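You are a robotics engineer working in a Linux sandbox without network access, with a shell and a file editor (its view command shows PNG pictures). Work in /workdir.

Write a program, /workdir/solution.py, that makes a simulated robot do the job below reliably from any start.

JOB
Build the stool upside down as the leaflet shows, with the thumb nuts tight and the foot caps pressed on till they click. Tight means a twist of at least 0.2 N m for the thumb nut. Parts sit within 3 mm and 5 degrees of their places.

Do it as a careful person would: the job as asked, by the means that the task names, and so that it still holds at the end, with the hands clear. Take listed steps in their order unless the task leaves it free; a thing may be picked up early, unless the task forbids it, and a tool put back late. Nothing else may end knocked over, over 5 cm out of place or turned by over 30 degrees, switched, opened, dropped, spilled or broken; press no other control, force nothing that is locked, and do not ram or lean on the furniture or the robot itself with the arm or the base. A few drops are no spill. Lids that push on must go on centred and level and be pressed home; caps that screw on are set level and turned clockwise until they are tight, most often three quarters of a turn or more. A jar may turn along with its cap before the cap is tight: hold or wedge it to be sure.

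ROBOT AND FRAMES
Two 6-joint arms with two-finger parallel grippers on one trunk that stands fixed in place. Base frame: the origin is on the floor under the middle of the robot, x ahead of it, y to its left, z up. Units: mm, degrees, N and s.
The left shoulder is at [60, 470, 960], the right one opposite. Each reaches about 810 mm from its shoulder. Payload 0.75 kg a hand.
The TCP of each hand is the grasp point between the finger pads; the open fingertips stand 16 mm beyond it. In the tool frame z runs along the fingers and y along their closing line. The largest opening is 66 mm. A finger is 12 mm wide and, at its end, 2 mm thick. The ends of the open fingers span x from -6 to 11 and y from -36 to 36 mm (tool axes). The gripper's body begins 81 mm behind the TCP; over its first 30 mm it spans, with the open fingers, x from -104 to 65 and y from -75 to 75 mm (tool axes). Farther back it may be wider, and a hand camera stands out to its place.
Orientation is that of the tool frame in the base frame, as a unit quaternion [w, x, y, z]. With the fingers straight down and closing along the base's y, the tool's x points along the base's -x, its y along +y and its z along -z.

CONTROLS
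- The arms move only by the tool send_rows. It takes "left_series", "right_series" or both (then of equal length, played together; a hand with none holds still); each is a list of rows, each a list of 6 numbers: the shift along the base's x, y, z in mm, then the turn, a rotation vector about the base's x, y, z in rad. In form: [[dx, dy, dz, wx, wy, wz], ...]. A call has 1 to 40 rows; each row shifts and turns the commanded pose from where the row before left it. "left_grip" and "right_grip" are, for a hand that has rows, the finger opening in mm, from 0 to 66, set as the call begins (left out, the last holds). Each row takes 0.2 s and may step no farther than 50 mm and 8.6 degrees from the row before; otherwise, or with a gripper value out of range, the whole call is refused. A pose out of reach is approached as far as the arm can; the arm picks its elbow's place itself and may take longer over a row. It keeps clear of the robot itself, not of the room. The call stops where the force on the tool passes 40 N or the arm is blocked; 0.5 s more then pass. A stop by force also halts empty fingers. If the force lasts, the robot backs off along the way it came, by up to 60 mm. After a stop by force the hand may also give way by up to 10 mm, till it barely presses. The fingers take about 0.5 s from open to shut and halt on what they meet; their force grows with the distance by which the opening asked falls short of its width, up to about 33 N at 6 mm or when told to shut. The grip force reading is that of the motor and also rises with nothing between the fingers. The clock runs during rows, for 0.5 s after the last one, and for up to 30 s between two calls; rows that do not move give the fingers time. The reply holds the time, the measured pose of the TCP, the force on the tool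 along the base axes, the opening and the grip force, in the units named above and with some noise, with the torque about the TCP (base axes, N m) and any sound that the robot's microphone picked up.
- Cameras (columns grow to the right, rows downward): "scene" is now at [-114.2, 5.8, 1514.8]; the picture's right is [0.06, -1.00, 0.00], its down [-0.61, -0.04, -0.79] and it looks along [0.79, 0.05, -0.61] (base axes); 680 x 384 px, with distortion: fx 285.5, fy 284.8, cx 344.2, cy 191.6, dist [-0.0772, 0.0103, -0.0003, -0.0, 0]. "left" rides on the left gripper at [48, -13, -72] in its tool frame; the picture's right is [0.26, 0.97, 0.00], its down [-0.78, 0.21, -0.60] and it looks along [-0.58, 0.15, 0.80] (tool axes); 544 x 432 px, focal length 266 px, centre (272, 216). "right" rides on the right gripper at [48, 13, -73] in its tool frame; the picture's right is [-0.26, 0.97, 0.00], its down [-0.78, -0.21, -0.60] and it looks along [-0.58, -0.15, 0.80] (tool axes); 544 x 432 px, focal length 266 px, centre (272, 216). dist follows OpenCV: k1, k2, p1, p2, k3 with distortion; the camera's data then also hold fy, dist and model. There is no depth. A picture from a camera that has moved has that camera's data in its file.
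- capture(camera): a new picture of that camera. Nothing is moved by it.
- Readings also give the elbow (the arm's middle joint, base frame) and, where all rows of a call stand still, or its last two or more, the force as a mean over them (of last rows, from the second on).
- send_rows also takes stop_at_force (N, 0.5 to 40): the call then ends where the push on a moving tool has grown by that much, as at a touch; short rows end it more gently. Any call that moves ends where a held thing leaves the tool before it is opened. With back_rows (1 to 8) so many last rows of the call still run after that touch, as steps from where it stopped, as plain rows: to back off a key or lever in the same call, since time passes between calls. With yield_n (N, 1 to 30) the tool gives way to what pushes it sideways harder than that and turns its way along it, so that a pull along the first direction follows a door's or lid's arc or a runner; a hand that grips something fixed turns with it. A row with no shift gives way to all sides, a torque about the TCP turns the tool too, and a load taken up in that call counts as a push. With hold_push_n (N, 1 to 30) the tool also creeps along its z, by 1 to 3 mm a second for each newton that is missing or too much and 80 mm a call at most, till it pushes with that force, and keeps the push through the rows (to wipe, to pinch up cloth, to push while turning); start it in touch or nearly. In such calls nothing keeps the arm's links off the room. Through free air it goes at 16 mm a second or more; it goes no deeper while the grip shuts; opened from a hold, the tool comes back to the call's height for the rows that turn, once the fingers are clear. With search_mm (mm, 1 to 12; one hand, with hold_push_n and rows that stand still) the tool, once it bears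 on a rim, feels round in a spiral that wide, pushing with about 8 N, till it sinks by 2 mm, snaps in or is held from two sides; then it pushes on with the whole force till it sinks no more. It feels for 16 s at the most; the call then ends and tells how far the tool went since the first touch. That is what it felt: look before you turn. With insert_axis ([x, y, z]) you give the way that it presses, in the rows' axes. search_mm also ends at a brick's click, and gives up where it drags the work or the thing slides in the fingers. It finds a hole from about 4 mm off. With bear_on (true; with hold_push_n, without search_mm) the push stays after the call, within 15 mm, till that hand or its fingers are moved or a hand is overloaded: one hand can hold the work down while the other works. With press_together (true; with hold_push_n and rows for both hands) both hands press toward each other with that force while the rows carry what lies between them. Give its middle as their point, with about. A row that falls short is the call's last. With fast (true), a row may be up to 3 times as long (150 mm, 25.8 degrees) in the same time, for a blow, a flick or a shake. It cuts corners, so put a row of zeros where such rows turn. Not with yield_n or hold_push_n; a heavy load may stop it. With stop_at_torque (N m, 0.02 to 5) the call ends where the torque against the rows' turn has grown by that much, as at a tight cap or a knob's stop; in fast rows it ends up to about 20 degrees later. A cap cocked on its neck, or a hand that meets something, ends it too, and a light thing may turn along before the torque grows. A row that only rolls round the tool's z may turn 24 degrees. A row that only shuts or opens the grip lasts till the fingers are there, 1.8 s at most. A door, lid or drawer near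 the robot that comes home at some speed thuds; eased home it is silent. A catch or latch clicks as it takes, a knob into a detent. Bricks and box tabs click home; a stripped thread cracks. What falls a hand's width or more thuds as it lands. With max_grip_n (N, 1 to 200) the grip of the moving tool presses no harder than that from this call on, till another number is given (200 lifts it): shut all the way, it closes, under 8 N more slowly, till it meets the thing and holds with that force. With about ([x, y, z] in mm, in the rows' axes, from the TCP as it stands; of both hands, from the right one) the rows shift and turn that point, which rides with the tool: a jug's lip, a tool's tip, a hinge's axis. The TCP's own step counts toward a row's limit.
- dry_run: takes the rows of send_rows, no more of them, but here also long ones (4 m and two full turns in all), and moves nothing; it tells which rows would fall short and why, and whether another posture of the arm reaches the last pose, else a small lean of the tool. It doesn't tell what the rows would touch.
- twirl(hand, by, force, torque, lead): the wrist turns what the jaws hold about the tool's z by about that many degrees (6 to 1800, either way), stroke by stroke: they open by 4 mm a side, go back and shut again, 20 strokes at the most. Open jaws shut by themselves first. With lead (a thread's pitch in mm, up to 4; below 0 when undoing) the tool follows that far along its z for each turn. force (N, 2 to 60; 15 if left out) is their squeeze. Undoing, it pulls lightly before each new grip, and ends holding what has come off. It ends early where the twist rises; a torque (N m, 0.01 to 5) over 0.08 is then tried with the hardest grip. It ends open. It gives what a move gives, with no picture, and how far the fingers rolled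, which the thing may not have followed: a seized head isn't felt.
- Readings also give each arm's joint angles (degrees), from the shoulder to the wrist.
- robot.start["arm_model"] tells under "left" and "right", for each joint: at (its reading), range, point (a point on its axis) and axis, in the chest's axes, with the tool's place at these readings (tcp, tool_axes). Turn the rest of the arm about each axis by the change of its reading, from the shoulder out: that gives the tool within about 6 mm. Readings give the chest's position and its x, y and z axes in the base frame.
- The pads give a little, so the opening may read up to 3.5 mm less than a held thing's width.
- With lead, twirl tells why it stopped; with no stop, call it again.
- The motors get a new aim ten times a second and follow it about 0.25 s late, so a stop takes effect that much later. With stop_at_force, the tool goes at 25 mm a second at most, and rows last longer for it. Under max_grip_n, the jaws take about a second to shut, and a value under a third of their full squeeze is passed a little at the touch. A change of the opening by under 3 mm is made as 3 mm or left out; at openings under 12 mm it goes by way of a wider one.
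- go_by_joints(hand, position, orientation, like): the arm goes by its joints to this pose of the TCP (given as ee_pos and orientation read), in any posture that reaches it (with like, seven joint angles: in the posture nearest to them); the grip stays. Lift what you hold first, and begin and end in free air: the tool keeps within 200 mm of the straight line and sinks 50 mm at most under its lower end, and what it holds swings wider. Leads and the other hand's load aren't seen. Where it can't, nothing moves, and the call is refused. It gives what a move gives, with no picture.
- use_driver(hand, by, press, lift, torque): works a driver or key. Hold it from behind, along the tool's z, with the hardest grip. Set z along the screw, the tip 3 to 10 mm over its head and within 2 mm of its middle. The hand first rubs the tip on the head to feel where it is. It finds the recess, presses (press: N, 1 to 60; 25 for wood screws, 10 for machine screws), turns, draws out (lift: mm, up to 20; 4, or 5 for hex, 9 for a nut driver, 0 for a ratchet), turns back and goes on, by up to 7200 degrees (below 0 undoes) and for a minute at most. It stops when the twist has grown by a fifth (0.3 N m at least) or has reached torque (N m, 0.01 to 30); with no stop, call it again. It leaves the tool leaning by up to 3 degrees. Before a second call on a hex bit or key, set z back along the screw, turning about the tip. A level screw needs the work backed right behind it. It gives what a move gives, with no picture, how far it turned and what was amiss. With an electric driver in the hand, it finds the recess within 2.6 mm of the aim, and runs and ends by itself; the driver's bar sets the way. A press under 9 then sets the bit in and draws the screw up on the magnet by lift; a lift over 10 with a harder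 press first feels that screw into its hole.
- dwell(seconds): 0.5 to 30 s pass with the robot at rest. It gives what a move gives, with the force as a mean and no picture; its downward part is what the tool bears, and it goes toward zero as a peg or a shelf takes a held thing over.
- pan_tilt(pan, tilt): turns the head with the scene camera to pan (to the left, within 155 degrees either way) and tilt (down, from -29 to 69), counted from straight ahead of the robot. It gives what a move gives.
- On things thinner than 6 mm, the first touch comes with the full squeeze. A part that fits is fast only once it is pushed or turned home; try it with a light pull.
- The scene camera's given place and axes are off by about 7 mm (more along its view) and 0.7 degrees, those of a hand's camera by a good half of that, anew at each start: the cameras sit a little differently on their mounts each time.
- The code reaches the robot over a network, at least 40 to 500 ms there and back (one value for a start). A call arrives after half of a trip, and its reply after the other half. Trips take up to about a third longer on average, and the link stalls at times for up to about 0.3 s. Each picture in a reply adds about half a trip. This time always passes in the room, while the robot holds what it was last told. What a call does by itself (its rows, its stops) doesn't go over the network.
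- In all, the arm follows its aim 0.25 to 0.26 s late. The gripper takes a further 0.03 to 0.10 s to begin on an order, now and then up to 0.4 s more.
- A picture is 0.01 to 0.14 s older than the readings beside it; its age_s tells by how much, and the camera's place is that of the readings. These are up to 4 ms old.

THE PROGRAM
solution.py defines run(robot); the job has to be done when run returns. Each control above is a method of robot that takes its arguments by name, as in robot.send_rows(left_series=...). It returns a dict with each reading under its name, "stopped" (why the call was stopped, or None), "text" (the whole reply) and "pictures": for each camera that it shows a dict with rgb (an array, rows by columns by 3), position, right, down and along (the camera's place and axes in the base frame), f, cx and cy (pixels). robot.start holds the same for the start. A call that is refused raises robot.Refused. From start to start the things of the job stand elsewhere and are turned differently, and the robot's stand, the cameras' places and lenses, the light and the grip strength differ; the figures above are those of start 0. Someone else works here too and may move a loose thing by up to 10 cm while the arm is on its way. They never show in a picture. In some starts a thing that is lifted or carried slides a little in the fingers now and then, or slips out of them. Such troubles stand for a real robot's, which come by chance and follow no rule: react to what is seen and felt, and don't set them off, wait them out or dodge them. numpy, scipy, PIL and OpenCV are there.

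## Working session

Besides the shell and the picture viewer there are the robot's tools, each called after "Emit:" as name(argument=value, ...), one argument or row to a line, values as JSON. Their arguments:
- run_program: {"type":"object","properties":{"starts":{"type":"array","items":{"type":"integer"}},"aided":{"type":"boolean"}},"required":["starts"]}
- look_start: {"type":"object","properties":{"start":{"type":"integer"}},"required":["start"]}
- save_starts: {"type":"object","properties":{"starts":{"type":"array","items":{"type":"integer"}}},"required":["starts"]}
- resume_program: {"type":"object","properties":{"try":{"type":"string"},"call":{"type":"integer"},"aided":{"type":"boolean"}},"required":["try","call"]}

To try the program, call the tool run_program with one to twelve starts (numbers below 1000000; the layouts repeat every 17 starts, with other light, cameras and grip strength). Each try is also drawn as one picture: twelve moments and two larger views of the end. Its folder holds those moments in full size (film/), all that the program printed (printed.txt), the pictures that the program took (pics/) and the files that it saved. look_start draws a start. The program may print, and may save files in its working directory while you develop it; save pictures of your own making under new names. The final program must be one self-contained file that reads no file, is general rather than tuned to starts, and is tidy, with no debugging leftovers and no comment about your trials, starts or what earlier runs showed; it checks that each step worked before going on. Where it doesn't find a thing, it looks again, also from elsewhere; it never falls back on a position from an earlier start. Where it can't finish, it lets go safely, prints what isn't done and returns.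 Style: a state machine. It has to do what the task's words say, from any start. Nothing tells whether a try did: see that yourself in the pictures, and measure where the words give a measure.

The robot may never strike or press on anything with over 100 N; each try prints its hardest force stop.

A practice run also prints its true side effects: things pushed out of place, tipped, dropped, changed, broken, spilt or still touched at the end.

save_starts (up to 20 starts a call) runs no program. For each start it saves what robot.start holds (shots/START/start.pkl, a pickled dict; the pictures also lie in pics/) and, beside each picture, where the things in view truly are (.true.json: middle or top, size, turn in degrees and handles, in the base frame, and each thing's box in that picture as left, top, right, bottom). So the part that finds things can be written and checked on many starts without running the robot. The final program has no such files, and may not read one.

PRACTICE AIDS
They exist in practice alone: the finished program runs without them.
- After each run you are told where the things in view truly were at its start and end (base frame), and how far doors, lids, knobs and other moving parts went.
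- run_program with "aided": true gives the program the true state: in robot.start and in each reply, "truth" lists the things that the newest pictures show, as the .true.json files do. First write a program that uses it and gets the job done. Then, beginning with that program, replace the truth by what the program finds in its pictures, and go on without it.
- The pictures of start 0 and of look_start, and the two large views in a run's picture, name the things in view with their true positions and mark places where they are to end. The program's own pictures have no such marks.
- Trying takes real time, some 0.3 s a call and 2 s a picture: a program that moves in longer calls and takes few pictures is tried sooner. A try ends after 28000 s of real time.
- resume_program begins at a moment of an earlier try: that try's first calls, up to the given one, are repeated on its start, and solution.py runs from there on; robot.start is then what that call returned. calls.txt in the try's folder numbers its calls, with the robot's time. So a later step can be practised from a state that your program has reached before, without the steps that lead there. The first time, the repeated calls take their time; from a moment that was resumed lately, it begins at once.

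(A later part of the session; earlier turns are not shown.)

```bash
cd /workdir; cat src/j_cell.py src/i_room.py
```

```text
# ---------------------------------------------------------------- moving and looking

FINE = spread((0.4, 0.4, 1.5), 0.8)
CREEP = np.r_[0.4, 0.1, 0.4, np.radians([0.3, 1, 0.3])]


class Cell:
    """The robot, its moves and its pictures."""

    def __init__(self, robot):
        self.robot, self.world = robot, World()
        self.belief = self.world.belief
        self.arms = [Arm(name, robot.start, self.belief) for name in SIDES]
        self.head, self.heard, self.picture, self.support = None, "", None, {}

    def take_in(self, reply):
        for arm in self.arms:
            arm.read(reply)
        self.heard += "".join(line for line in reply["text"].splitlines() if line.startswith("heard"))
        return reply

    def heard_click(self):
        return "snap" in self.heard or "click" in self.heard

    def aim_anew(self, arm, q=None):
        """Sets the arm's command outright, by default so that it rests where it is."""
        q = arm.q if q is None else q
        arm.aim = q - arm.band(q)[0]
        tool = Links(arm.shoulder, arm.aim).tool
        x, y, z, w = Rotation.from_matrix(tool.r).as_quat().tolist()
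        self.take_in(self.robot.go_by_joints(hand=arm.name, position=tool.t.tolist(), orientation=[w, x, y, z],
                                             like=np.insert(arm.aim * arm.signs, 2, 0).tolist()))

    def play(self, arm, rows, grip=None, **options):
        """Sends rows to one arm and returns the reply."""
        if grip is not None:
            options[arm.name + "_grip"] = float(np.clip(grip, 0, 66))
        for first in range(0, len(rows), 40):
            reply = self.take_in(self.robot.send_rows(**{arm.name + "_series": rows[first:first + 40]}, **options))
            if reply["stopped"] or "out of reach" in reply["text"]:
                reply["stopped"] = reply["stopped"] or "out of reach"
                self.aim_anew(arm)
                break
        return reply

    def send(self, arm, aims, grip=None):
        """Leads the command through these aims."""
        stopped = self.play(arm, arm.rows(aims), grip)["stopped"]
        if stopped and "blocked" in stopped and arm.load > 3 and not arm.sliding and arm.burden(arm.q) > arm.strength - 0.8:
            arm.strength = min(arm.strength, arm.burden(arm.q) - 0.3)
        if stopped:
            raise Upset(stopped)

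    def follow(self, arm, path, grip=None, free=True):
        """Takes the joints through these angles, one set for each row."""
        path = arm.within_strength(path)
        if past_ends(np.array(path), -1).any():
            raise NoWay("out of reach")
        aims = arm.aims_along(path)
        before = ([arm.q] + path)[max(len(path) - 3, 0)]
        arm.ripple[:], arm.parked = 0, False
        self.send(arm, aims + aims[-1:], grip)
        dbg("  follow", arm.name[0], len(path), "miss", arm.q - path[-1], "F", arm.force)  #DBG
        if free and abs(arm.q - path[-1]).max() > 4:
            self.aim_anew(arm)
            raise Upset("the arm was held up")
        if free:
            arm.learn(before + arm.q - path[-1] if len(path) > 1 else before, 0.25)

    def nudge(self, arm, shift, free=True):
        """Shifts the command without turning it, which the motors follow more finely."""
        before = arm.q
        aim = solve_joints(arm.shoulder, Links(arm.shoulder, arm.aim).tool.shifted(shift), arm.aim)
        if np.isnan(aim).any():
            raise NoWay("out of reach")
        self.send(arm, [aim, aim])
        if free:
            arm.learn(before, 0.0)

    def line(self, arm, goal, step=20.0, grip=None, free=True):
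        """Moves the tool straight to this pose, easing in at the end."""
        start, q, path = arm.place, arm.q, []
        twist = goal.minus(start)
        count = int(1.5 * max(np.linalg.norm(twist[:3]) / step, np.linalg.norm(twist[3:]) * 250 / step)) + 1
        for share in np.sin(np.arange(1, count + 1) / count * np.pi / 2):
            q = arm.joints_for(start.nudged(twist * share), q)
            path.append(q)
        self.follow(arm, path, grip, free)

    def slide(self, arm, goal):
        """Slides what the arm holds, a little at a time, over the table, which bears the weight that the shoulder cannot."""
        start, twist = arm.held.place, goal.minus(arm.held.place)
        count, arm.sliding = int(max(np.linalg.norm(twist[:3]) / 35, np.linalg.norm(twist[3:]) / 0.3)) + 1, True
        try:
            for step in range(1, count + 1):
                self.line(arm, start.nudged(twist * step / count).shifted(Z) * arm.held.pose.inv, 9, free=False)
                self.look(arm)
        finally:
            arm.sliding = False

    def travel(self, arm, goal, grip=None):
        """Takes the tool to this pose round whatever is in the way, with the other arm parked."""
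        for other in self.arms:
            if other is not arm:
                self.park(other)
        self.follow(arm, Route(self.world, arm, goal, grip).path(), grip)

    def park(self, arm):
        if not arm.parked:
            self.follow(arm, Route(self.world, arm, Pose(about(2, 20 * arm.side) @ DOWN, (300, 600 * arm.side, 1060))).path())
            arm.parked = True

    def steer(self, arm, frame, move, tolerance, free=True):
        """Makes a small move with a frame on the tool."""
        now = arm.place * frame
        shift, expected = arm.shift_for(now.t, move, tolerance)
        if not free or abs((expected - move) / tolerance).max() < 0.85:
            self.nudge(arm, shift, free)
            dbg("  nudge", D(move), "by", shift, "exp", D(expected), "got", D((arm.place * frame).minus(now)))  #DBG
        else:
            rates = arm.true_links(arm.q)[0].rates(now.t) / tolerance[:, None]
            turns = np.linalg.solve(rates.T @ rates + 0.5 * np.eye(6), rates.T @ (move / tolerance))
            if turns[1] < 0 and arm.pinned(arm.q):
                rates[:, 1] = 0
                turns = np.linalg.solve(rates.T @ rates + 0.5 * np.eye(6), rates.T @ (move / tolerance))
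            self.follow(arm, [arm.q + turns])
            dbg("  joints", D(move), "got", D((arm.place * frame).minus(now)))  #DBG

    def settle(self, arm, frame, goal, tolerance, tries=5):
        """Brings a frame on the tool to its goal, unless it comes to bear on something."""
        for _ in range(tries):
            miss = goal.minus(arm.place * frame)
            if np.all(abs(miss) < tolerance) or miss[2] < 0 and arm.bears:
                break
            self.steer(arm, frame, miss, tolerance)

    def feel_in(self, arm, frame, goal, depth):
        """Sinks the mouth of a hole over what is to go into it, whose top is at the goal. Tells whether it seems to be in."""
        touches = 0
        for _ in range(16):
            now = arm.place * frame
            move = np.r_[goal.t - now.t, 0, 0, 0]
            height, aside, pent = -move[2], np.linalg.norm(move[:2]), arm.pent_up(now.t)[2]
            dbg("  feel", D(now.minus(goal)), "pent", arm.pent_up(now.t))  #DBG
            touches += height < 0.3 or pent < -1.5 and height < 2
            if height < -depth or touches > 5:
                break
            if pent < -1.5 and height < 1.2 or pent < -4:
                move[2] = min(-3 - pent, 0)
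            elif aside > (0.6 if height > 0.3 else 1.4):
                move[2] = -max(0.4 * (height - 1), 0.3)
            else:
                move[2] = -height - 4
            self.steer(arm, frame, move, FINE, free=False)
        return height < -depth

    def search_in(self, arm, force):
        """Lets the arm feel round for the way in, and press down with this force. Tells whether it found it."""
        stopped = self.play(arm, [[0.0] * 6] * 3, hold_push_n=force, search_mm=4, insert_axis=[0, 0, -1])["stopped"]
        if not stopped:
            self.aim_anew(arm)
        return bool(stopped)

    def lower(self, arm, frame, goal, press=0.0):
        """Lowers a frame on the tool to its goal, or till so much of the way is pent up, or till it sinks no more."""
        heights = [np.inf] * 5
        for _ in range(14):
            now = arm.place * frame
            move = np.r_[goal.t - now.t, 0, 0, 0]
            height, pent = -move[2], -arm.pent_up(now.t)[2]
            dbg("  lower", D(now.minus(goal)), "pent", arm.pent_up(now.t), "F", arm.force)  #DBG
            stalled = heights[-3 if height < 2.5 else -5] - height < 0.6
            if stalled or pent > (press if height < 1.5 else press + 5) or height < (-2.5 if press else 0.8):
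                break
            heights.append(height)
            move[2] = -np.clip(max(height, 0) + 1.3 * press - pent, 1.5, 7)
            self.steer(arm, frame, move, FINE, free=False)

    def push(self, arm, point, force):
        """Presses straight down with a point of the tool, from where the arm stands."""
        arm.load, arm.load_at = -force, point
        middle, slack = arm.band(arm.q)
        arm.load = 0.0
        aim = arm.q - middle + slack * (0, 0.5, 0, 0, 0, 0)
        self.send(arm, [arm.aim + (aim - arm.aim) * share for share in (0.4, 0.7, 1, 1)])

    def grip(self, arm, width):
        self.send(arm, [arm.aim] * 3, width)

    def look(self, arm, reach=400.0):
        """Takes a picture with the hand's camera and learns from it. Returns the support of the things in it."""
        picture = arm.develop(self.robot.capture(camera=arm.name)["pictures"][arm.name])
        before = arm.place, arm.held and arm.held.pose  #DBG
        if arm.held:
            self.belief.loosen(arm.held, CREEP, GRIP)
        support = self.world.study(picture, arm.camera, reach)
        if support.get(arm.held, 1) < 0.55:
            support[arm.held] = self.world.find_in_hand(picture, arm, HANDLING[arm.held.kind].play, support[arm.held])
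        dbg("  look", arm.name[0], D(arm.place.minus(before[0])), " ".join("%s %.2f" % (t.kind.name[:4], s) for t, s in support.items()), *(("| held", support.get(arm.held), D(arm.held.pose.minus(before[1]))) if arm.held else ()))  #DBG
        dbg_look(self, picture, list(support), support)  #DBG
        self.picture, self.support = picture, support
        return support

    def overlook(self):
        """Takes a picture of the whole table with the head's camera and learns from it."""
        if self.head is None:
            self.take_in(self.robot.pan_tilt(pan=0, tilt=52))
        picture = Picture(self.robot.capture(camera="scene")["pictures"]["scene"])
        if self.head is None:
            self.head = Thing(picture.given)
            self.belief.add(self.head, spread(5, 0.5))
            self.world.chart(picture)
        picture.pose = self.head.place
        for arm in self.arms:
            links = arm.true_links(arm.q)[0]
            block = grid(*[(-1, 1)] * 3)
            for ends, radius in (((links.shoulder, links.elbow), 55), ((links.elbow, links.wrist), 45)):
                picture.cover(picture.blocked, np.vstack([end + radius * block for end in ends]))
            picture.cover(picture.blocked, arm.place(np.vstack([grid((-104, 65), (-75, 75), (-200, -80)), grid([3], (-40, 40), [16])])))
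        support = self.world.study(picture, self.head, 1500)
        dbg("  overlook", " ".join("%s %.2f" % (t.kind.name[:4], s) for t, s in support.items()))  #DBG
        dbg_look(self, picture, list(support), support)  #DBG
        return picture


# ---------------------------------------------------------------- keeping clear

ROBOT = Kind("robot", 0, [(-400, 190, -700, 700, 0, 835), (-60, 135, 400, 540, 835, 1020), (-60, 135, -540, -400, 835, 1020)])
FALLEN_LEG = Kind("fallen leg", 0, (-110, 110, -110, 110, -60, 165))
BODY_BEADS = [*((0, y, -97, 19) for y in np.linspace(-58, 58, 7)), (-80, 0, -118, 31), (-42, 0, -120, 26), (35, 0, -103, 22),
              (0, 0, -135, 38), (0, 0, -170, 36), (0, 0, -200, 38)]
FOREARM_SHARES, FOREARM_RADIUS = np.linspace(0.12, 0.85, 7), 30.0
DETOURS = grid((0, 60, 130, 220), (-90, 0, 90), (0, 40, 90, 150, 220))


def hand_beads(arm, width):
    """Spheres (x, y, z, radius) that fill the hand, in the tool's frame."""
    beads = [*BODY_BEADS, (48, -13 * arm.side, -83, 17)]
    for depth, side in itertools.product((1.3, 4.5, 9, 15, 22, 31, 42, 55, 70), (1, -1)):
        radius = 1.15 + 0.17 * depth
        for x in np.linspace(-1.9 - 0.363 * depth + radius, 8.2 + 0.2 * depth - radius, 3):
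            beads.append((x, side * (width / 2 + 0.1 * depth + radius), 16.3 - depth, radius))
    return np.array(beads)


def thing_beads(kind, pose):
    """Spheres that fill a thing at this pose."""
    beads = []
    for box in kind.boxes:
        radius = np.ptp(box, axis=1).min() / 2
        axes = [np.linspace(low + radius, high - radius, math.ceil((high - low - 2 * radius) / 20) + 1) for low, high in box]
        beads += [(*point, radius) for point in pose(grid(*axes))]
    return np.array(beads)


def past_ends(q, margin):
    """Whether a joint is nearer to the end of its range than this."""
    return ~np.all((q > JOINT_LOW + margin) & (q < JOINT_HIGH - margin), -1)


def awkwardness(q):
    """The cost of a posture: stretched out, with the wrist straight, or near a joint's end."""
    cost = beyond(-q[..., 2], -50, 12) + beyond(-q[..., 2], -28, 1.5) + beyond(-q[..., 4], -35, 7) + beyond(abs(q[..., 3]), 70, 30)
    cost += np.sum(beyond(q, JOINT_HIGH - 16, 4) + beyond(-q, -JOINT_LOW - 16, 4), -1)
    return np.where(np.isnan(cost), np.inf, cost)


class Room:
    """What stands in the way of an arm."""

    def __init__(self, solids, floor=-np.inf):
        self.solids, self.floor = solids, floor

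    @staticmethod
    def of(world, without=None):
        standing = [(t.kind, t.place) for t in world.things if t is not without and not isinstance(t.bearer, Arm)]
        standing += [(FALLEN_LEG, t.place) for t in world.fallen if t.kind is LEG and t is not without]
        return Room([(ROBOT, Pose()), *standing], world.table.place.t[2])

    def gaps(self, points):
        """How far each point is from the nearest thing, 100 mm at most."""
        flat = points.reshape(-1, 3)
        gaps = np.minimum(flat[:, 2] - self.floor, 100)
        for kind, place in self.solids:
            corners = place(kind.corners)
            near = np.arange(len(flat))
            for axis in (2, 1, 0):
                values = flat[near, axis]
                near = near[(values > corners[:, axis].min() - 70) & (values < corners[:, axis].max() + 70)]
            local = place.inv(flat[near])[:, None]
            out = np.maximum(kind.boxes[..., 0] - local, local - kind.boxes[..., 1])
            gaps[near] = np.minimum(gaps[near], np.min(np.linalg.norm(np.maximum(out, 0), axis=2) + np.minimum(out.max(2), 0), 1))
        return gaps.reshape(points.shape[:-1])

    def crowding(self, points, radii):
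        """The cost of spheres lying nearer to things than is safe; the larger ones need more room."""
        want = 1.2 + 0.45 * radii
        short = np.max(1 - (self.gaps(points) - radii) / want, -1)
        return beyond(short, 0, 0.35) + beyond(short, 0.85, 0.05)

    def rate(self, arm, q, beads):
        """The cost of each posture, with the hand and the forearm among the things."""
        cost = awkwardness(q)
        fair = cost < 25
        cost[fair] += self.crowding(*arm_beads(arm, q[fair], beads))
        return cost


def arm_beads(arm, q, beads):
    """The centres and radii of the spheres of the hand and the forearm."""
    links = Links(arm.shoulder, q)
    forearm = links.wrist[..., None, :] + FOREARM_SHARES[:, None] * (links.elbow - links.wrist)[..., None, :]
    return np.concatenate([links.tool(beads[:, :3]), forearm], -2), np.r_[beads[:, 3], np.full(len(FOREARM_SHARES), FOREARM_RADIUS)]


class Route:
    """A way for an arm from where it is to a pose of its tool, by two points at most that are raised or drawn in."""

    def __init__(self, world, arm, tool, grip=None):
        self.world, self.room, self.arm, held = world, Room.of(world), arm, arm.held
        self.beads = np.vstack([hand_beads(arm, max(arm.width, grip or 0)), *([thing_beads(held.kind, held.pose)] if held else [])])
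        self.upright = held.pose.r[:, 2] if held and held.kind is LEG and held.place.lean < 15 else None
        start, goal = arm.q + arm.errors[OFFSETS], arm.joints_for(tool, None) + arm.errors[OFFSETS]
        lowest = start[1] if arm.pinned(start) else -np.inf
        highest = max(goal[1], lowest) if arm.pinned(goal) else np.inf
        outs, ins = self._detours(start, lowest, highest), self._detours(goal, lowest, highest)
        leaving, arriving = self._cost(self._between(start, outs, 9)), self._cost(self._between(ins, goal, 9))
        tips = [Links(arm.shoulder, q).tool.t for q in (outs, ins)]
        least = leaving[:, None] + arriving + np.linalg.norm(tips[0][:, None] - tips[1], axis=2)
        best, corners = np.inf, (start, goal)
        for i, j in np.transpose(np.unravel_index(np.argsort(least, axis=None)[:400], least.shape)):
            if least[i, j] > 0.8 * best:
                break
            cost = leaving[i] + arriving[j] + self._cost(self._between(outs[i], ins[j], self._count(outs[i], ins[j], 3.0)))
            if cost < best:
                best, corners = cost, (start, outs[i], ins[j], goal)
        path = np.vstack([self._between(a, b, self._count(a, b, 1.0)) for a, b in zip(corners, corners[1:])])
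        self.q = np.array(arm.within_strength(path - arm.errors[OFFSETS])) + arm.errors[OFFSETS]
        self.steps, self.gaps = self._measure(self.q)
        dbg("  route", arm.name[0], "to", tool.t, "q", self.q[-1].round(), "length %.0f least gap %.1f" % (self.steps.sum(), self.gaps.min()))  #DBG
        if self.gaps.min() < min(self.gaps[0], self.gaps[-1], 2) - 1:
            raise NoWay("no free way")

    def _detours(self, q, lowest, highest):
        shoulder = self.arm.shoulder
        tool = Links(shoulder, q).tool
        shifts = DETOURS[1:] @ about(2, heading(shoulder - tool.t)).T
        found = solve_joints(shoulder, Pose(np.tile(tool.r, (len(shifts), 1, 1)), tool.t + shifts), q)
        found = with_shoulder_at(shoulder, found, np.clip(found[:, 1], lowest, highest))
        found = found[awkwardness(found) < 12 + awkwardness(q)]
        return np.vstack([q, found[np.unique((found / 2).round(), axis=0, return_index=True)[1]]])

    @staticmethod
    def _count(a, b, degrees):
        return int(np.max(abs(b - a) * (1, 1, 1, 0.5, 0.5, 0.3)) / degrees) + 3

    def _between(self, a, b, count):
        """Postures from a to b, with the wrist turned so that what has to stay upright does."""
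        q = a[..., None, :] + np.linspace(0, 1, count)[:, None] * (b - a)[..., None, :]
        if self.upright is None:
            return q
        links = Links(self.arm.shoulder, q)
        up = links.tool.r @ self.upright
        righting = unit(np.cross(up, Z)) * np.arccos(np.minimum(up[..., 2:], 1))
        r = turn(righting.reshape(-1, 3)).reshape(links.tool.r.shape) @ links.tool.r
        righted = solve_joints(self.arm.shoulder, Pose(r, links.wrist + HAND * r[..., 2]), q)
        return np.where(np.isnan(righted), q, righted)

    def _measure(self, q):
        points, radii = arm_beads(self.arm, q, self.beads)
        return np.linalg.norm(np.diff(points, axis=-3), axis=-1).max(-1), np.min(self.room.gaps(points) - radii, -1)

    def _cost(self, q):
        steps, gaps = self._measure(q)
        readings = q - self.arm.errors[OFFSETS]
        danger = beyond(-gaps, -30, 10) + 8 * beyond(-gaps, -10, 3) + 0.2 * awkwardness(readings) + 100 * past_ends(readings, 6)
        if self.arm.held:
            load = Links(self.arm.shoulder, q).tool(self.arm.held.pose.t)
            danger += beyond(load[..., 2], TABLE_Z + 90, 70) + np.minimum(beyond(-self.world.inside_table(load), -80, 40), 6)
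        beyond_strength = np.maximum(-np.diff(q[..., 1]), 0) * self.arm.pinned(q[..., 1:, :])
        return np.sum(steps * (1 + (danger[..., 1:] + danger[..., :-1]) / 2) + 2000 * beyond_strength, -1)

    def path(self):
        """The joint readings for each row: slow near things and at both ends."""
        way = np.r_[0, np.cumsum(self.steps)]
        speed = np.clip(10 + 0.9 * ndimage.minimum_filter1d(self.gaps, 9), 12, 48 if self.upright is None else 32)
        speed = np.minimum(speed, 5 + np.sqrt(22 * np.minimum(way, way[-1] - way)))
        times = np.r_[0, np.cumsum(2 * self.steps / (speed[1:] + speed[:-1]))]
        marks = np.linspace(0, times[-1], int(times[-1]) + 2)[1:]
        return list(np.transpose([np.interp(marks, times, angles) for angles in self.q.T]) - self.arm.errors[OFFSETS])
```

```bash
cd /workdir; cat src/k_plan.py
```

```text
# ---------------------------------------------------------------- choosing grasps and moves

class Handling:
    """How a kind of thing is gripped: at what height and width, how many ways round, and how far the hand may lean.
    A leg has low grasps too, by which it is slid."""

    def __init__(self, height, width, opening, turns, most_tilt, ease, entry=0.0, weight=0.0, centre=(0, 0, 0), standoff=45.0,
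                 offsets=(0,), low=None, watched=(), play=(7, 2), most_slip=6.5):
        self.height, self.width, self.opening, self.ease, self.entry, self.standoff = height, width, opening, ease, entry, standoff
        self.weight, self.centre, self.play, self.most_slip = weight, centre, play, most_slip
        self.watched = np.reshape(watched, (-1, 3))
        self.yaws = np.arange(turns) * (360 // turns)
        styles = grid(range(-most_tilt, most_tilt + 1, 5), offsets, [height])
        if low:
            styles = np.vstack([styles, grid((-65, -55, -45, 45, 50, 55, 60, 65, 70), offsets, [low])])
        self.tilts, self.offsets, self.low = styles[:, 0], styles[:, 1], styles[:, 2] < height
        leaning = Pose(about(1, self.tilts) @ DOWN, styles[:, 1:] @ (X, Z)) * Pose(None, -GRIP)
        self.grasps = Pose(about(2, self.yaws)[:, None]) * leaning


HANDLING = {
    SEAT: Handling(0, 5.3, 24, 24, 40, 20),
    LEG: Handling(130, 16, 45, 4, 70, 30, entry=20, weight=6.5, centre=(22, 22, 30), standoff=75, low=75, play=(54, 6), most_slip=20,
                  watched=[(0, 0, 8), (40, 0, 16), (0, 40, 16), (85, 0, 16), (0, 85, 16), PLATE_HOLE]),
    STRAP: Handling(3, 23.5, 40, 2, 50, 22, entry=17, weight=1.5, offsets=(-28, -14, 0, 14, 28), play=(4, 24), most_slip=20,
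                    watched=[(-70, 0, 5), (70, 0, 5)]),
    WASHER: Handling(1, 18.6, 32, 24, 50, 18, entry=12),
    NUT: Handling(11, 25.1, 38, 24, 45, 18, entry=10),
    CAP: Handling(15, 21.3, 36, 4, 50, 22, entry=18)}
RELAY_COST, PINNED_COST, WORST_COST, WORK_REACH = 4.0, 2.0, 90.0, 642.0


class Move:
    """One arm takes a thing with this grasp and leaves it at the goal, through the air or sliding it over the table."""

    def __init__(self, cost, arm, thing, grasp, goal, turn=0):
        self.cost, self.arm, self.thing, self.grasp, self.goal, self.turn = cost, arm, thing, grasp, goal, turn
        self.slot, self.slides, self.tips = None, False, False


class Ratings:
    """For each grasp at a place: its cost, the hand's roll, the shoulder's angle and the least angle to which it can lift from there."""

    def __init__(self, cost, roll, angle, least):
        self.cost, self.roll, self.angle, self.least = cost, roll, angle, least

    def then(self, later, kind, slides=False):
        """The cost of each way to take a thing here and leave it at the later place."""
        yaws = HANDLING[kind].yaws
        barred = np.where((yaws - yaws[:, None]) % (kind.period or 1), np.inf, 0)
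        least, lifted = self.least[..., :, None, :], ~np.asarray(slides)[..., None, None, None]
        costs = self.cost[..., :, None, :] + later.cost[..., None, :, :] + barred[..., None] + PINNED_COST * (lifted & (least > -np.inf))
        rolls = self.roll[..., :, None, :], later.roll[..., None, :, :]
        if kind is LEG:
            costs = costs + (rolls[0] * rolls[1] < 0) * beyond(HANDLING[LEG].tilts, 25, 8)
            costs = costs + np.where(lifted, 50 * HANDLING[LEG].low, 6 * ~HANDLING[LEG].low)
        unwinds = abs(rolls[1] - rolls[0]) > 150
        return np.where(np.where(lifted, later.angle[..., None, :, :] < least, unwinds), np.inf, costs)


def cheapest(options):
    return min(options, key=lambda option: option.cost)


def least_cost(ratings):
    """The cost of the best grasp of either arm."""
    return np.min([rating.cost.min((-2, -1)) for rating in ratings.values()], 0)


def footprint(kind, margin):
    """Points that cover the ground under a thing, and a margin round it."""
    low, high = kind.corners.min(0) - margin, kind.corners.max(0) + margin
    return grid(*(np.linspace(low[k], high[k], int((high - low)[k] / 10) + 2) for k in (0, 1)), [4])


def after_sliding(spots, costs):
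    """The cost at each spot if the leg is first slid on from there, over free spots, to a better one."""
    pairs = spatial.cKDTree(np.c_[spots(LEG.middle)[:, :2], 55 * spots.r[:, :2, 0]]).query_pairs(43, output_type="ndarray")
    costs = costs + RELAY_COST + 2
    for _, (here, there) in itertools.product(range(12), (pairs.T, pairs.T[::-1])):
        np.minimum.at(costs, here, costs[there] + 1.2)
    return costs


class Planner:
    """Rates grasps by posture and room, and puts moves together from them."""

    def __init__(self, world, arms, start):
        self.world, self.arms, self.shunned = world, arms, []
        self.handicaps = {(arm, kind): self._handicap(arm, kind, start["pictures"][arm.name]) for arm in arms for kind in HANDLING}

    @staticmethod
    def _handicap(arm, kind, data):
        """The cost of each grasp wherever the thing is: how near the hand comes to it, and how little the camera sees of it."""
        handling = HANDLING[kind]
        cost = 0.15 * (handling.offsets / 14) ** 2 + beyond(-handling.tilts, 10, 45) + np.zeros((len(handling.yaws), 1))
        if kind is LEG:
            beads = hand_beads(arm, handling.opening)
            cost += Room([(kind, Pose())]).crowding(handling.grasps(beads[:, :3]), beads[:, 3])
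        if len(handling.watched):
            picture = Picture(data)
            arm.mask_fingers(picture, handling.width)
            cost += 2.5 * (1 - picture.shows(picture.project(arm.place(handling.grasps.inv(handling.watched)))).mean(-1))
        return cost

    def ratings(self, arm, kind, place, room=None, flat=False):
        """The cost of each grasp on a thing at this place, or at each of these places."""
        handling = HANDLING[kind]
        tools = Pose(place.r[..., None, None, :, :], place.t[..., None, None, :]) * handling.grasps
        lean = 180 - tools.lean
        cost = self.handicaps[arm, kind] + (lean / handling.ease) ** 2 + (flat and kind is WASHER) * beyond(lean, 15, 5)
        cost = cost + self._shunning(tools)
        rise = 4 + (kind is WASHER) * 5 * np.sin(np.radians(lean))[..., None]
        poses = tools.shifted(rise * Z), tools.shifted((handling.entry + 28) * Z), tools * Pose(None, -handling.standoff * Z)
        q = np.stack([solve_joints(arm.shoulder, pose) for pose in poses]) - arm.errors[OFFSETS] * (0, 0, 0, 1, 1, 1)
        cost = cost + (awkwardness(q) if room is None else room.rate(arm, q, hand_beads(arm, handling.opening))).max(0)
        pinned = Links(arm.shoulder, q[0]).burden(handling.weight, place(handling.centre)[..., None, None, :]) > arm.strength - 0.15
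        return Ratings(cost + 0.5 * pinned, q[0, ..., 5], q[:2, ..., 1].min(0), np.where(pinned, q[0, ..., 1] + 1.5, -np.inf))

    def _shunning(self, tools):
        """The cost of poses like those in which something went wrong."""
        return 2.5 * sum((np.linalg.norm(tools.t - tool.t, axis=-1) < 15) * (np.linalg.norm(tools.r - tool.r, axis=(-2, -1)) < 0.5)
                         for tool in self.shunned)

    def _move(self, arm, thing, goal, first, second, slides=False):
        handling, costs = HANDLING[thing.kind], first.then(second, thing.kind, slides)
        i, j, style = np.unravel_index(np.argmin(costs), costs.shape)
        cost = min(costs[i, j, style], 1e3) + np.linalg.norm(goal.t - thing.place.t) / 400
        turned = handling.yaws[j] - handling.yaws[i]
        move = Move(cost, arm, thing, handling.grasps[i, style], goal * Pose(about(2, turned)), turned)
        move.slides = slides
        return move

    def _both(self, thing, place, flat=False):
        room = Room.of(self.world, thing)
        return {arm: self.ratings(arm, thing.kind, place, room, flat) for arm in self.arms}

    def _takes(self, thing, skew=0):
        return self._both(thing, thing.place * Pose(about(2, skew)), self.world.lies_flat(thing))

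    def next_move(self, things, slots):
        """Shares the things out among the slots and returns the move to make first: into a slot, or to a spot on the way."""
        seat, takes = self.world.seat.place, [self._takes(thing) for thing in things]
        goals = [seat * slot.pose for slot in slots]
        leaves = [[self._both(thing, goal) for goal in goals] for thing in things]
        direct, apart = {}, np.zeros((len(things), len(slots)))
        for (i, thing), (j, goal) in itertools.product(enumerate(things), enumerate(goals)):
            direct[i, j] = cheapest(self._move(arm, thing, goal, takes[i][arm], leaves[i][j][arm]) for arm in self.arms)
            direct[i, j].slot = slots[j]
            apart[i, j] = min(least_cost(takes[i]) + least_cost(leaves[i][j]), 40) + RELAY_COST
        ways = np.linalg.norm([[goal.t - thing.place.t for goal in goals] for thing in things], axis=2)
        costs = np.minimum(np.reshape([move.cost for move in direct.values()], apart.shape), apart + ways / 100)
        costs += (ways / 170) ** 2 * (things[0].kind is LEG)
        moves = []
        for i, j in sorted(zip(*optimize.linear_sum_assignment(costs)), key=lambda pair: costs[pair] - goals[pair[1]].t[0] / 100):
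            dbg("  direct", things[i].kind.name, things[i].place.t, "->", goals[j].t, direct[i, j].arm.name, "%.1f" % direct[i, j].cost, "apart %.1f" % apart[i, j])  #DBG
            moves.append(direct[i, j])
            if direct[i, j].cost > apart[i, j] + 2:
                moves.append(self.to_spot(things[i], leaves[i][j]))
            if cheapest(moves).cost < WORST_COST / 2:
                break
        return cheapest(moves)

    def _spots(self, thing, keep_out=None):
        """Free places on the table and the seat, with the thing turned in several ways."""
        world, kind, room = self.world, thing.kind, Room.of(self.world, thing)
        points = grid(range(250, 790, 30), range(-660, 661, 30), [world.table.place.t[2]])
        points = points[~world.over_seat(points) & (world.inside_table(points) > 25 + kind.radius)]
        if keep_out is not None:
            points = points[[not keep_out(p, kind.radius + 10) for p in points]]
        elif kind is not LEG:
            marks = [mark for mark in range(-120, 121, 20) if abs(mark) + kind.radius < SEAT_HALF]
            points = np.vstack([points, world.seat.place(grid(marks, marks, [SEAT_TOP]))])
        yaws = world.seat.place.yaw + np.arange(0, kind.period or 1, 30)
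        spots = Pose(np.tile(about(2, yaws), (len(points), 1, 1)), np.repeat(points, len(yaws), 0)) * Pose(None, -kind.middle * (1, 1, 0))
        return spots[room.gaps(spots(footprint(kind, 11))).min(1) > 3.5]

    def _slideways(self, leg, spots):
        """Whether the leg can be slid straight to each of these spots without touching anything."""
        room, place, points = Room.of(self.world, leg), leg.place, footprint(LEG, 0)
        room.floor, turns = -np.inf, wrap(spots.yaw - place.yaw)
        free = (np.linalg.norm(spots.t - place.t, axis=1) < 230) & (abs(turns) < 50) & (leg.bearer is self.world.table)
        want = min(room.gaps(place(points)).min() - 1, 11)
        for share in np.linspace(0.1, 0.9, 9):
            way = Pose(about(2, place.yaw + share * turns[free]), place.t + share * (spots.t[free] - place.t))
            free[free] = room.gaps(way(points)).min(1, initial=100) > want
        return free

    def to_spot(self, thing, leaves=None, keep_out=None):
        """The move to the free spot from which the thing is best taken on."""
        kind, spots = thing.kind, self._spots(thing, keep_out)
        skew = min((0, -16, 16), key=lambda angle: least_cost(self._takes(thing, angle)) + abs(angle)) if kind is LEG else 0
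        takes, slides = self._takes(thing, skew), self._slideways(thing, spots) if kind is LEG else np.zeros(len(spots.t), bool)

        def onward(there):
            if leaves is None:
                return least_cost(there)
            return np.min([there[arm].then(leaves[arm], kind).min((-3, -2, -1)) for arm in self.arms], 0)

        there = {arm: self.ratings(arm, kind, spots, None, True) for arm in self.arms}
        roundabout = least_cost(there) + (least_cost(leaves) if leaves else 0) + 6 * RELAY_COST
        if kind is LEG:
            roundabout = np.minimum(roundabout, after_sliding(spots, onward(there)))
        rough = np.min([takes[arm].then(there[arm], kind, slides).min((-3, -2, -1)) for arm in self.arms], 0)
        rough += np.minimum(onward(there), roundabout) + np.linalg.norm(spots.t - thing.place.t, axis=1) / 400 + 1e3 * (~slides & bool(skew))
        best = Move(np.inf, None, thing, None, None)
        for k in np.argsort(rough)[:40]:
            if rough[k] + RELAY_COST + 0.5 > best.cost:
                break
            there = self._both(thing, spots[k], True)
            move = cheapest(self._move(arm, thing, spots[k], takes[arm], there[arm], slides[k]) for arm in self.arms)
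            move.cost += min(onward(there), roundabout[k] + 2) + RELAY_COST
            move.grasp, move.goal = Pose(about(2, skew)) * move.grasp, move.goal * Pose(about(2, -skew))
            best = cheapest([best, move])
        return best

    def righting(self, thing):
        """The move that stands a tipped part up on a free spot, or else lays it on its side so that the next move can."""
        kind, handling, place, room = thing.kind, HANDLING[thing.kind], thing.place, Room.of(self.world, thing)
        axis, height = place.r[:, 2], min(handling.height, 11)
        across = min(place.r.T[:2], key=lambda side: abs(side[2])) if kind.period else np.cross(Z, axis)
        start = Pose.flat(*place((0, 0, height)) - handling.height * Z, heading(across) - 90)
        tools = start * handling.grasps
        held = axis @ tools.r
        ends = np.einsum("bxy,iay->iabx", handling.grasps.r[0], held)
        leans = np.degrees(np.arccos(np.clip(ends[..., 2], -1, 1)))
        standing, lying = beyond(leans, 5, 20 if kind is WASHER else 7), beyond(abs(leans - 90), 5, 7) + 16
        spots, options = self._spots(thing).shifted((height - handling.height) * Z), []
        detours = np.linalg.norm(spots.t - place.t, axis=1) / 150 + beyond(-self.world.inside_table(spots.t), -120, 50)
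        for arm in self.arms:
            takes = (self.ratings(arm, kind, start, room).cost + (held[..., 1] / 0.1) ** 2)[..., None]
            rough = self.ratings(arm, kind, spots).cost
            costs = detours + rough.min((-2, -1))
            for k in np.argsort(costs + (rough + (takes + np.minimum(standing, lying)).min((0, 1))).min((-2, -1)))[:15]:
                leaves = self.ratings(arm, kind, spots[k], room).cost
                steep = leaves[:, abs(handling.tilts) == 35]
                onward = np.minimum(steep, np.roll(steep[:, ::-1], len(steep) // 2, 0))[:, (ends[..., 0] > 0).astype(int)]
                total = takes + np.minimum(standing, lying + onward) + leaves[:, None, None]
                j, i, a, b = np.unravel_index(np.argmin(total), total.shape)
                grasp = place.inv * tools[i, a]
                goal = spots[k] * handling.grasps[j, b] * grasp.inv
                goal = goal.shifted((self.world.level(spots.t[k]) - goal(kind.hull)[:, 2].min()) * Z)
                options.append(Move(min(costs[k] + total.min(), 1e3), arm, thing, grasp, goal))
        move = cheapest(options)
        move.tips = True
        return move

    def raising(self, leg):
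        """The move that takes a toppled leg across its post and lifts it till it hangs upright; the post swings in the fingers."""
        place, options = leg.place, []
        yaws, tilts, rolls, heights = grid((-90, 90), range(-45, 46, 5), (-15, 0, 15), (105, 130, 150)).T
        r = about(2, heading(np.cross(place.r[:, 2], Z)) + yaws) @ about(0, rolls) @ about(1, tilts) @ DOWN
        hanging = place.levelled(70 * Z)
        hanging = hanging.shifted((self.world.table.place.t[2] + STUD_TOP + 15 - hanging.t[2]) * Z)
        takes, ends = (Pose(r, pose(heights[:, None] * Z)) * Pose(None, -GRIP) for pose in (place, hanging))
        for arm in self.arms:
            poses = takes.shifted(4 * Z), takes * Pose(None, -HANDLING[LEG].standoff * Z), ends
            q = np.stack([solve_joints(arm.shoulder, pose) for pose in poses]) - arm.errors[OFFSETS] * (0, 0, 0, 1, 1, 1)
            costs = Room.of(self.world).rate(arm, q, hand_beads(arm, HANDLING[LEG].opening)).max(0) + self._shunning(takes)
            costs += (tilts / 30) ** 2 + (rolls / 8) ** 2 + ((heights - 130) / 25) ** 2
            options.append(Move(min(costs.min(), 1e3), arm, leg, place.inv * takes[np.argmin(costs)], hanging))
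        move = cheapest(options)
        move.tips = True
        return move

    def put_away(self, arm):
        """The move that leaves what the arm holds on a free spot, if possible right below, and upright if it nearly is."""
        world, thing, room = self.world, arm.held, Room.of(self.world)
        spots, (x, y, _) = self._spots(thing), thing.place.t
        below = Pose.flat(x, y, world.table.place.t[2] + world.ground(thing.kind, thing.place.t), thing.place.yaw)
        if not thing.kind.period:
            spots = spots * Pose(about(2, below.yaw - world.seat.place.yaw))
        if room.gaps(below(footprint(thing.kind, 0))).min() > 3.5 and world.inside_table(below(thing.kind.middle)) > thing.kind.radius:
            spots = Pose(np.vstack([spots.r, [below.r]]), np.vstack([spots.t, below.t]))
        tips = thing.kind.small and thing.place.lean > 30
        stance = Pose(below.r.T @ thing.place.r) if tips else Pose()
        goals = spots * stance.shifted(-stance(thing.kind.hull)[:, 2].min() * Z)
        q = solve_joints(arm.shoulder, goals.shifted(7 * Z) * thing.pose.inv)
        costs = room.rate(arm, q, hand_beads(arm, HANDLING[thing.kind].opening))
        costs += np.minimum(self.ratings(arm, thing.kind, spots, None, True).cost.min((-2, -1)), 20) / 2
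        costs += np.linalg.norm(spots.t - below.t, axis=1) ** 0.5 + abs(wrap(spots.yaw - below.yaw)) / 30
        costs += 100 * (arm.pinned(arm.q) & (q[:, 1] < arm.q[1] + arm.errors[OFFSETS][1] - 1))
        for _ in range(8):
            best = np.argmin(costs)
            with contextlib.suppress(NoWay):
                if np.linalg.norm(spots.t[best] - below.t) < 4 or Route(world, arm, goals[best].shifted(28 * Z) * thing.pose.inv):
                    break
            costs += 20 * (np.linalg.norm(spots.t - spots.t[best], axis=1) < 70)
        move = Move(costs[best], arm, thing, thing.pose.inv, goals[best])
        move.tips = tips
        return move

    def shun(self, move, at_start):
        """Makes the grasp of a move that went wrong dearer, where the thing was taken or where it was to go."""
        if move and move.grasp and (at_start or move.goal):
            self.shunned.append((move.thing.place if at_start else move.goal) * move.grasp)

    def reach(self, shifts):
        """How far the worst stud, or post with a margin for the leg's weight, is from its nearer shoulder after each of these shifts."""
        points = self.world.seat.place(np.vstack([STUDS, STUDS * POST_AT / STUD_AT])) + np.asarray(shifts)[..., None, :]
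        ways = np.min([np.linalg.norm((points - arm.shoulder)[..., :2], axis=-1) for arm in self.arms], 0)
        return np.max(ways + np.repeat((0, 10), 4), -1)

    def swept_gap(self, points, shifts):
        """How near the seat's rim comes to these points along each of these shifts."""
        ways = np.linspace(0.2, 1, 5)[:, None, None] * np.asarray(shifts)[..., None, None, :]
        return np.min(abs(self.world.seat.place.inv(points - ways)[..., :2]).max(-1), (-2, -1)) - SEAT_HALF

    def seat_shift(self):
        """The shift that brings the whole stool within reach, and the things that stand in its way."""
        world, shifts = self.world, grid(range(-200, 1, 10), range(-120, 121, 10), [0])
        front = world.seat.place(grid((-150, 150), (-150, 150), [0])) + shifts[:, None]
        overhang = -world.inside_table(front).min(1)
        cost = np.linalg.norm(shifts, axis=1) / 40 + beyond(self.reach(shifts), WORK_REACH - 10, 5)
        cost += beyond(overhang, 10, 20) + beyond(-front[..., 0].min(1), -255, 10)
        in_the_way = {}
        for thing in world.things:
            if thing.bearer is world.table and thing is not world.seat:
                beads = thing_beads(thing.kind, thing.place)
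                beads = beads[beads[:, 2] - beads[:, 3] < world.table.place.t[2] + SEAT_TOP + 5]
                gap = self.swept_gap(beads[:, :3], shifts) - beads[:, 3].max()
                want = min(16, self.swept_gap(beads[:, :3], np.zeros(3)) - beads[:, 3].max() - 2)
                if thing.kind in (LEG, NUT, CAP):
                    in_the_way[thing] = gap < want
                    cost += 1.5 * (gap < want)
                else:
                    cost += beyond(-gap, -want, 3)
        best = np.argmin(cost)
        return shifts[best], [thing for thing, hit in in_the_way.items() if hit[best]]

    def pinch(self, point):
        """The arm and the grasp with which the fingertips best reach this point, all in the seat's frame."""
        seat, options = self.world.seat, []
        for arm in self.arms:
            costs = self.ratings(arm, SEAT, seat.place * Pose(None, point), Room.of(self.world)).cost
            grasp = Pose(None, point) * HANDLING[SEAT].grasps[np.unravel_index(np.argmin(costs), costs.shape)]
            options.append(Move(costs.min(), arm, seat, grasp, None))
        return cheapest(options)

    def strokes(self, nut):
        """The arm, the tool's pose in mid stroke and the stroke's angle with which the nut is best turned."""
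        tilts, bearings = np.vstack([(0, 0), grid((5, 10, 14, 18, 21), range(0, 360, 20))]).T
        leans = about(2, bearings) @ about(1, tilts) @ about(2, -bearings) @ DOWN
        rolled = Pose(leans[:, None] @ about(2, np.arange(0, 360, 10)), nut.place((0, 0, 11))) * Pose(None, -GRIP * Z)
        room, best = Room.of(self.world, nut), (np.inf, None, None, 0)
        for arm in self.arms:
            beads = hand_beads(arm, HANDLING[NUT].opening)
            low, high, back = (room.rate(arm, solve_joints(arm.shoulder, pose) - arm.errors[OFFSETS] * (0, 0, 0, 1, 1, 1), beads)
                               for pose in (rolled.shifted(-5 * Z), rolled, rolled * Pose(None, -45 * Z)))
            for count in (5, 7, 9, 11, 13):
                angle = 10 * (count - 1)
                costs = np.maximum(ndimage.maximum_filter1d(np.minimum(np.maximum(low, high), 1e3), count, 1, mode="wrap"), back)
                costs += (tilts[:, None] / 14) ** 2 + (rolled.r[..., 2, 1] / 0.08) ** 2 + 250 / angle
                index = np.unravel_index(np.argmin(costs), costs.shape)
                best = min(best, (costs[index], arm, rolled[index], angle), key=lambda option: option[0])
        dbg("  strokes", "%.1f" % best[0], best[1].name, "tilt %.0f" % (180 - best[2].lean), best[3])  #DBG
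        return best[1:]

    def view(self, point, shunned=(), distance=170, aslant=False, sought=None):
        """An arm and a pose of its tool from which its camera sees this point, away from the places that are shunned."""
        yaws, tilts, ranges = grid(range(0, 360, 30), range(-45, 46, 15), (170, 200, 240, 320, 380)).T
        ahead = ranges[:, None] * np.array((-0.42, 0, 0.91) if aslant else (-0.24, 0, 0.97)) + (48, 0, -72)
        tools = Pose(about(2, yaws) @ about(1, tilts) @ DOWN, point) * Pose(None, -ahead)
        eyes, room = tools((48, 0, -72)), Room.of(self.world)
        sight_lines = point + unit(eyes - point)[:, None] * np.arange(30, 260, 8)[:, None]
        steepness = unit(eyes - point)[:, 2]
        cost = abs(ranges - distance) / (35 if aslant else 100) + 6 * (Room.of(self.world, sought).gaps(sight_lines).min(1) < 5)
        cost += ((steepness - 0.72) / 0.12) ** 2 if aslant else beyond(-steepness, -0.9, 0.15)
        cost += sum(np.minimum(beyond(-np.linalg.norm(eyes - eye, axis=1), -200 if aslant else -130, 60 if aslant else 20), 6) for eye in shunned)
        options = []
        for arm in self.arms:
            costs = cost + room.rate(arm, solve_joints(arm.shoulder, tools), hand_beads(arm, 66) + (0, 0, 0, 12)) + 1.5 * arm.parked
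            options.append(Move(costs.min(), arm, None, None, tools[np.argmin(costs)]))
        return cheapest(options)
```

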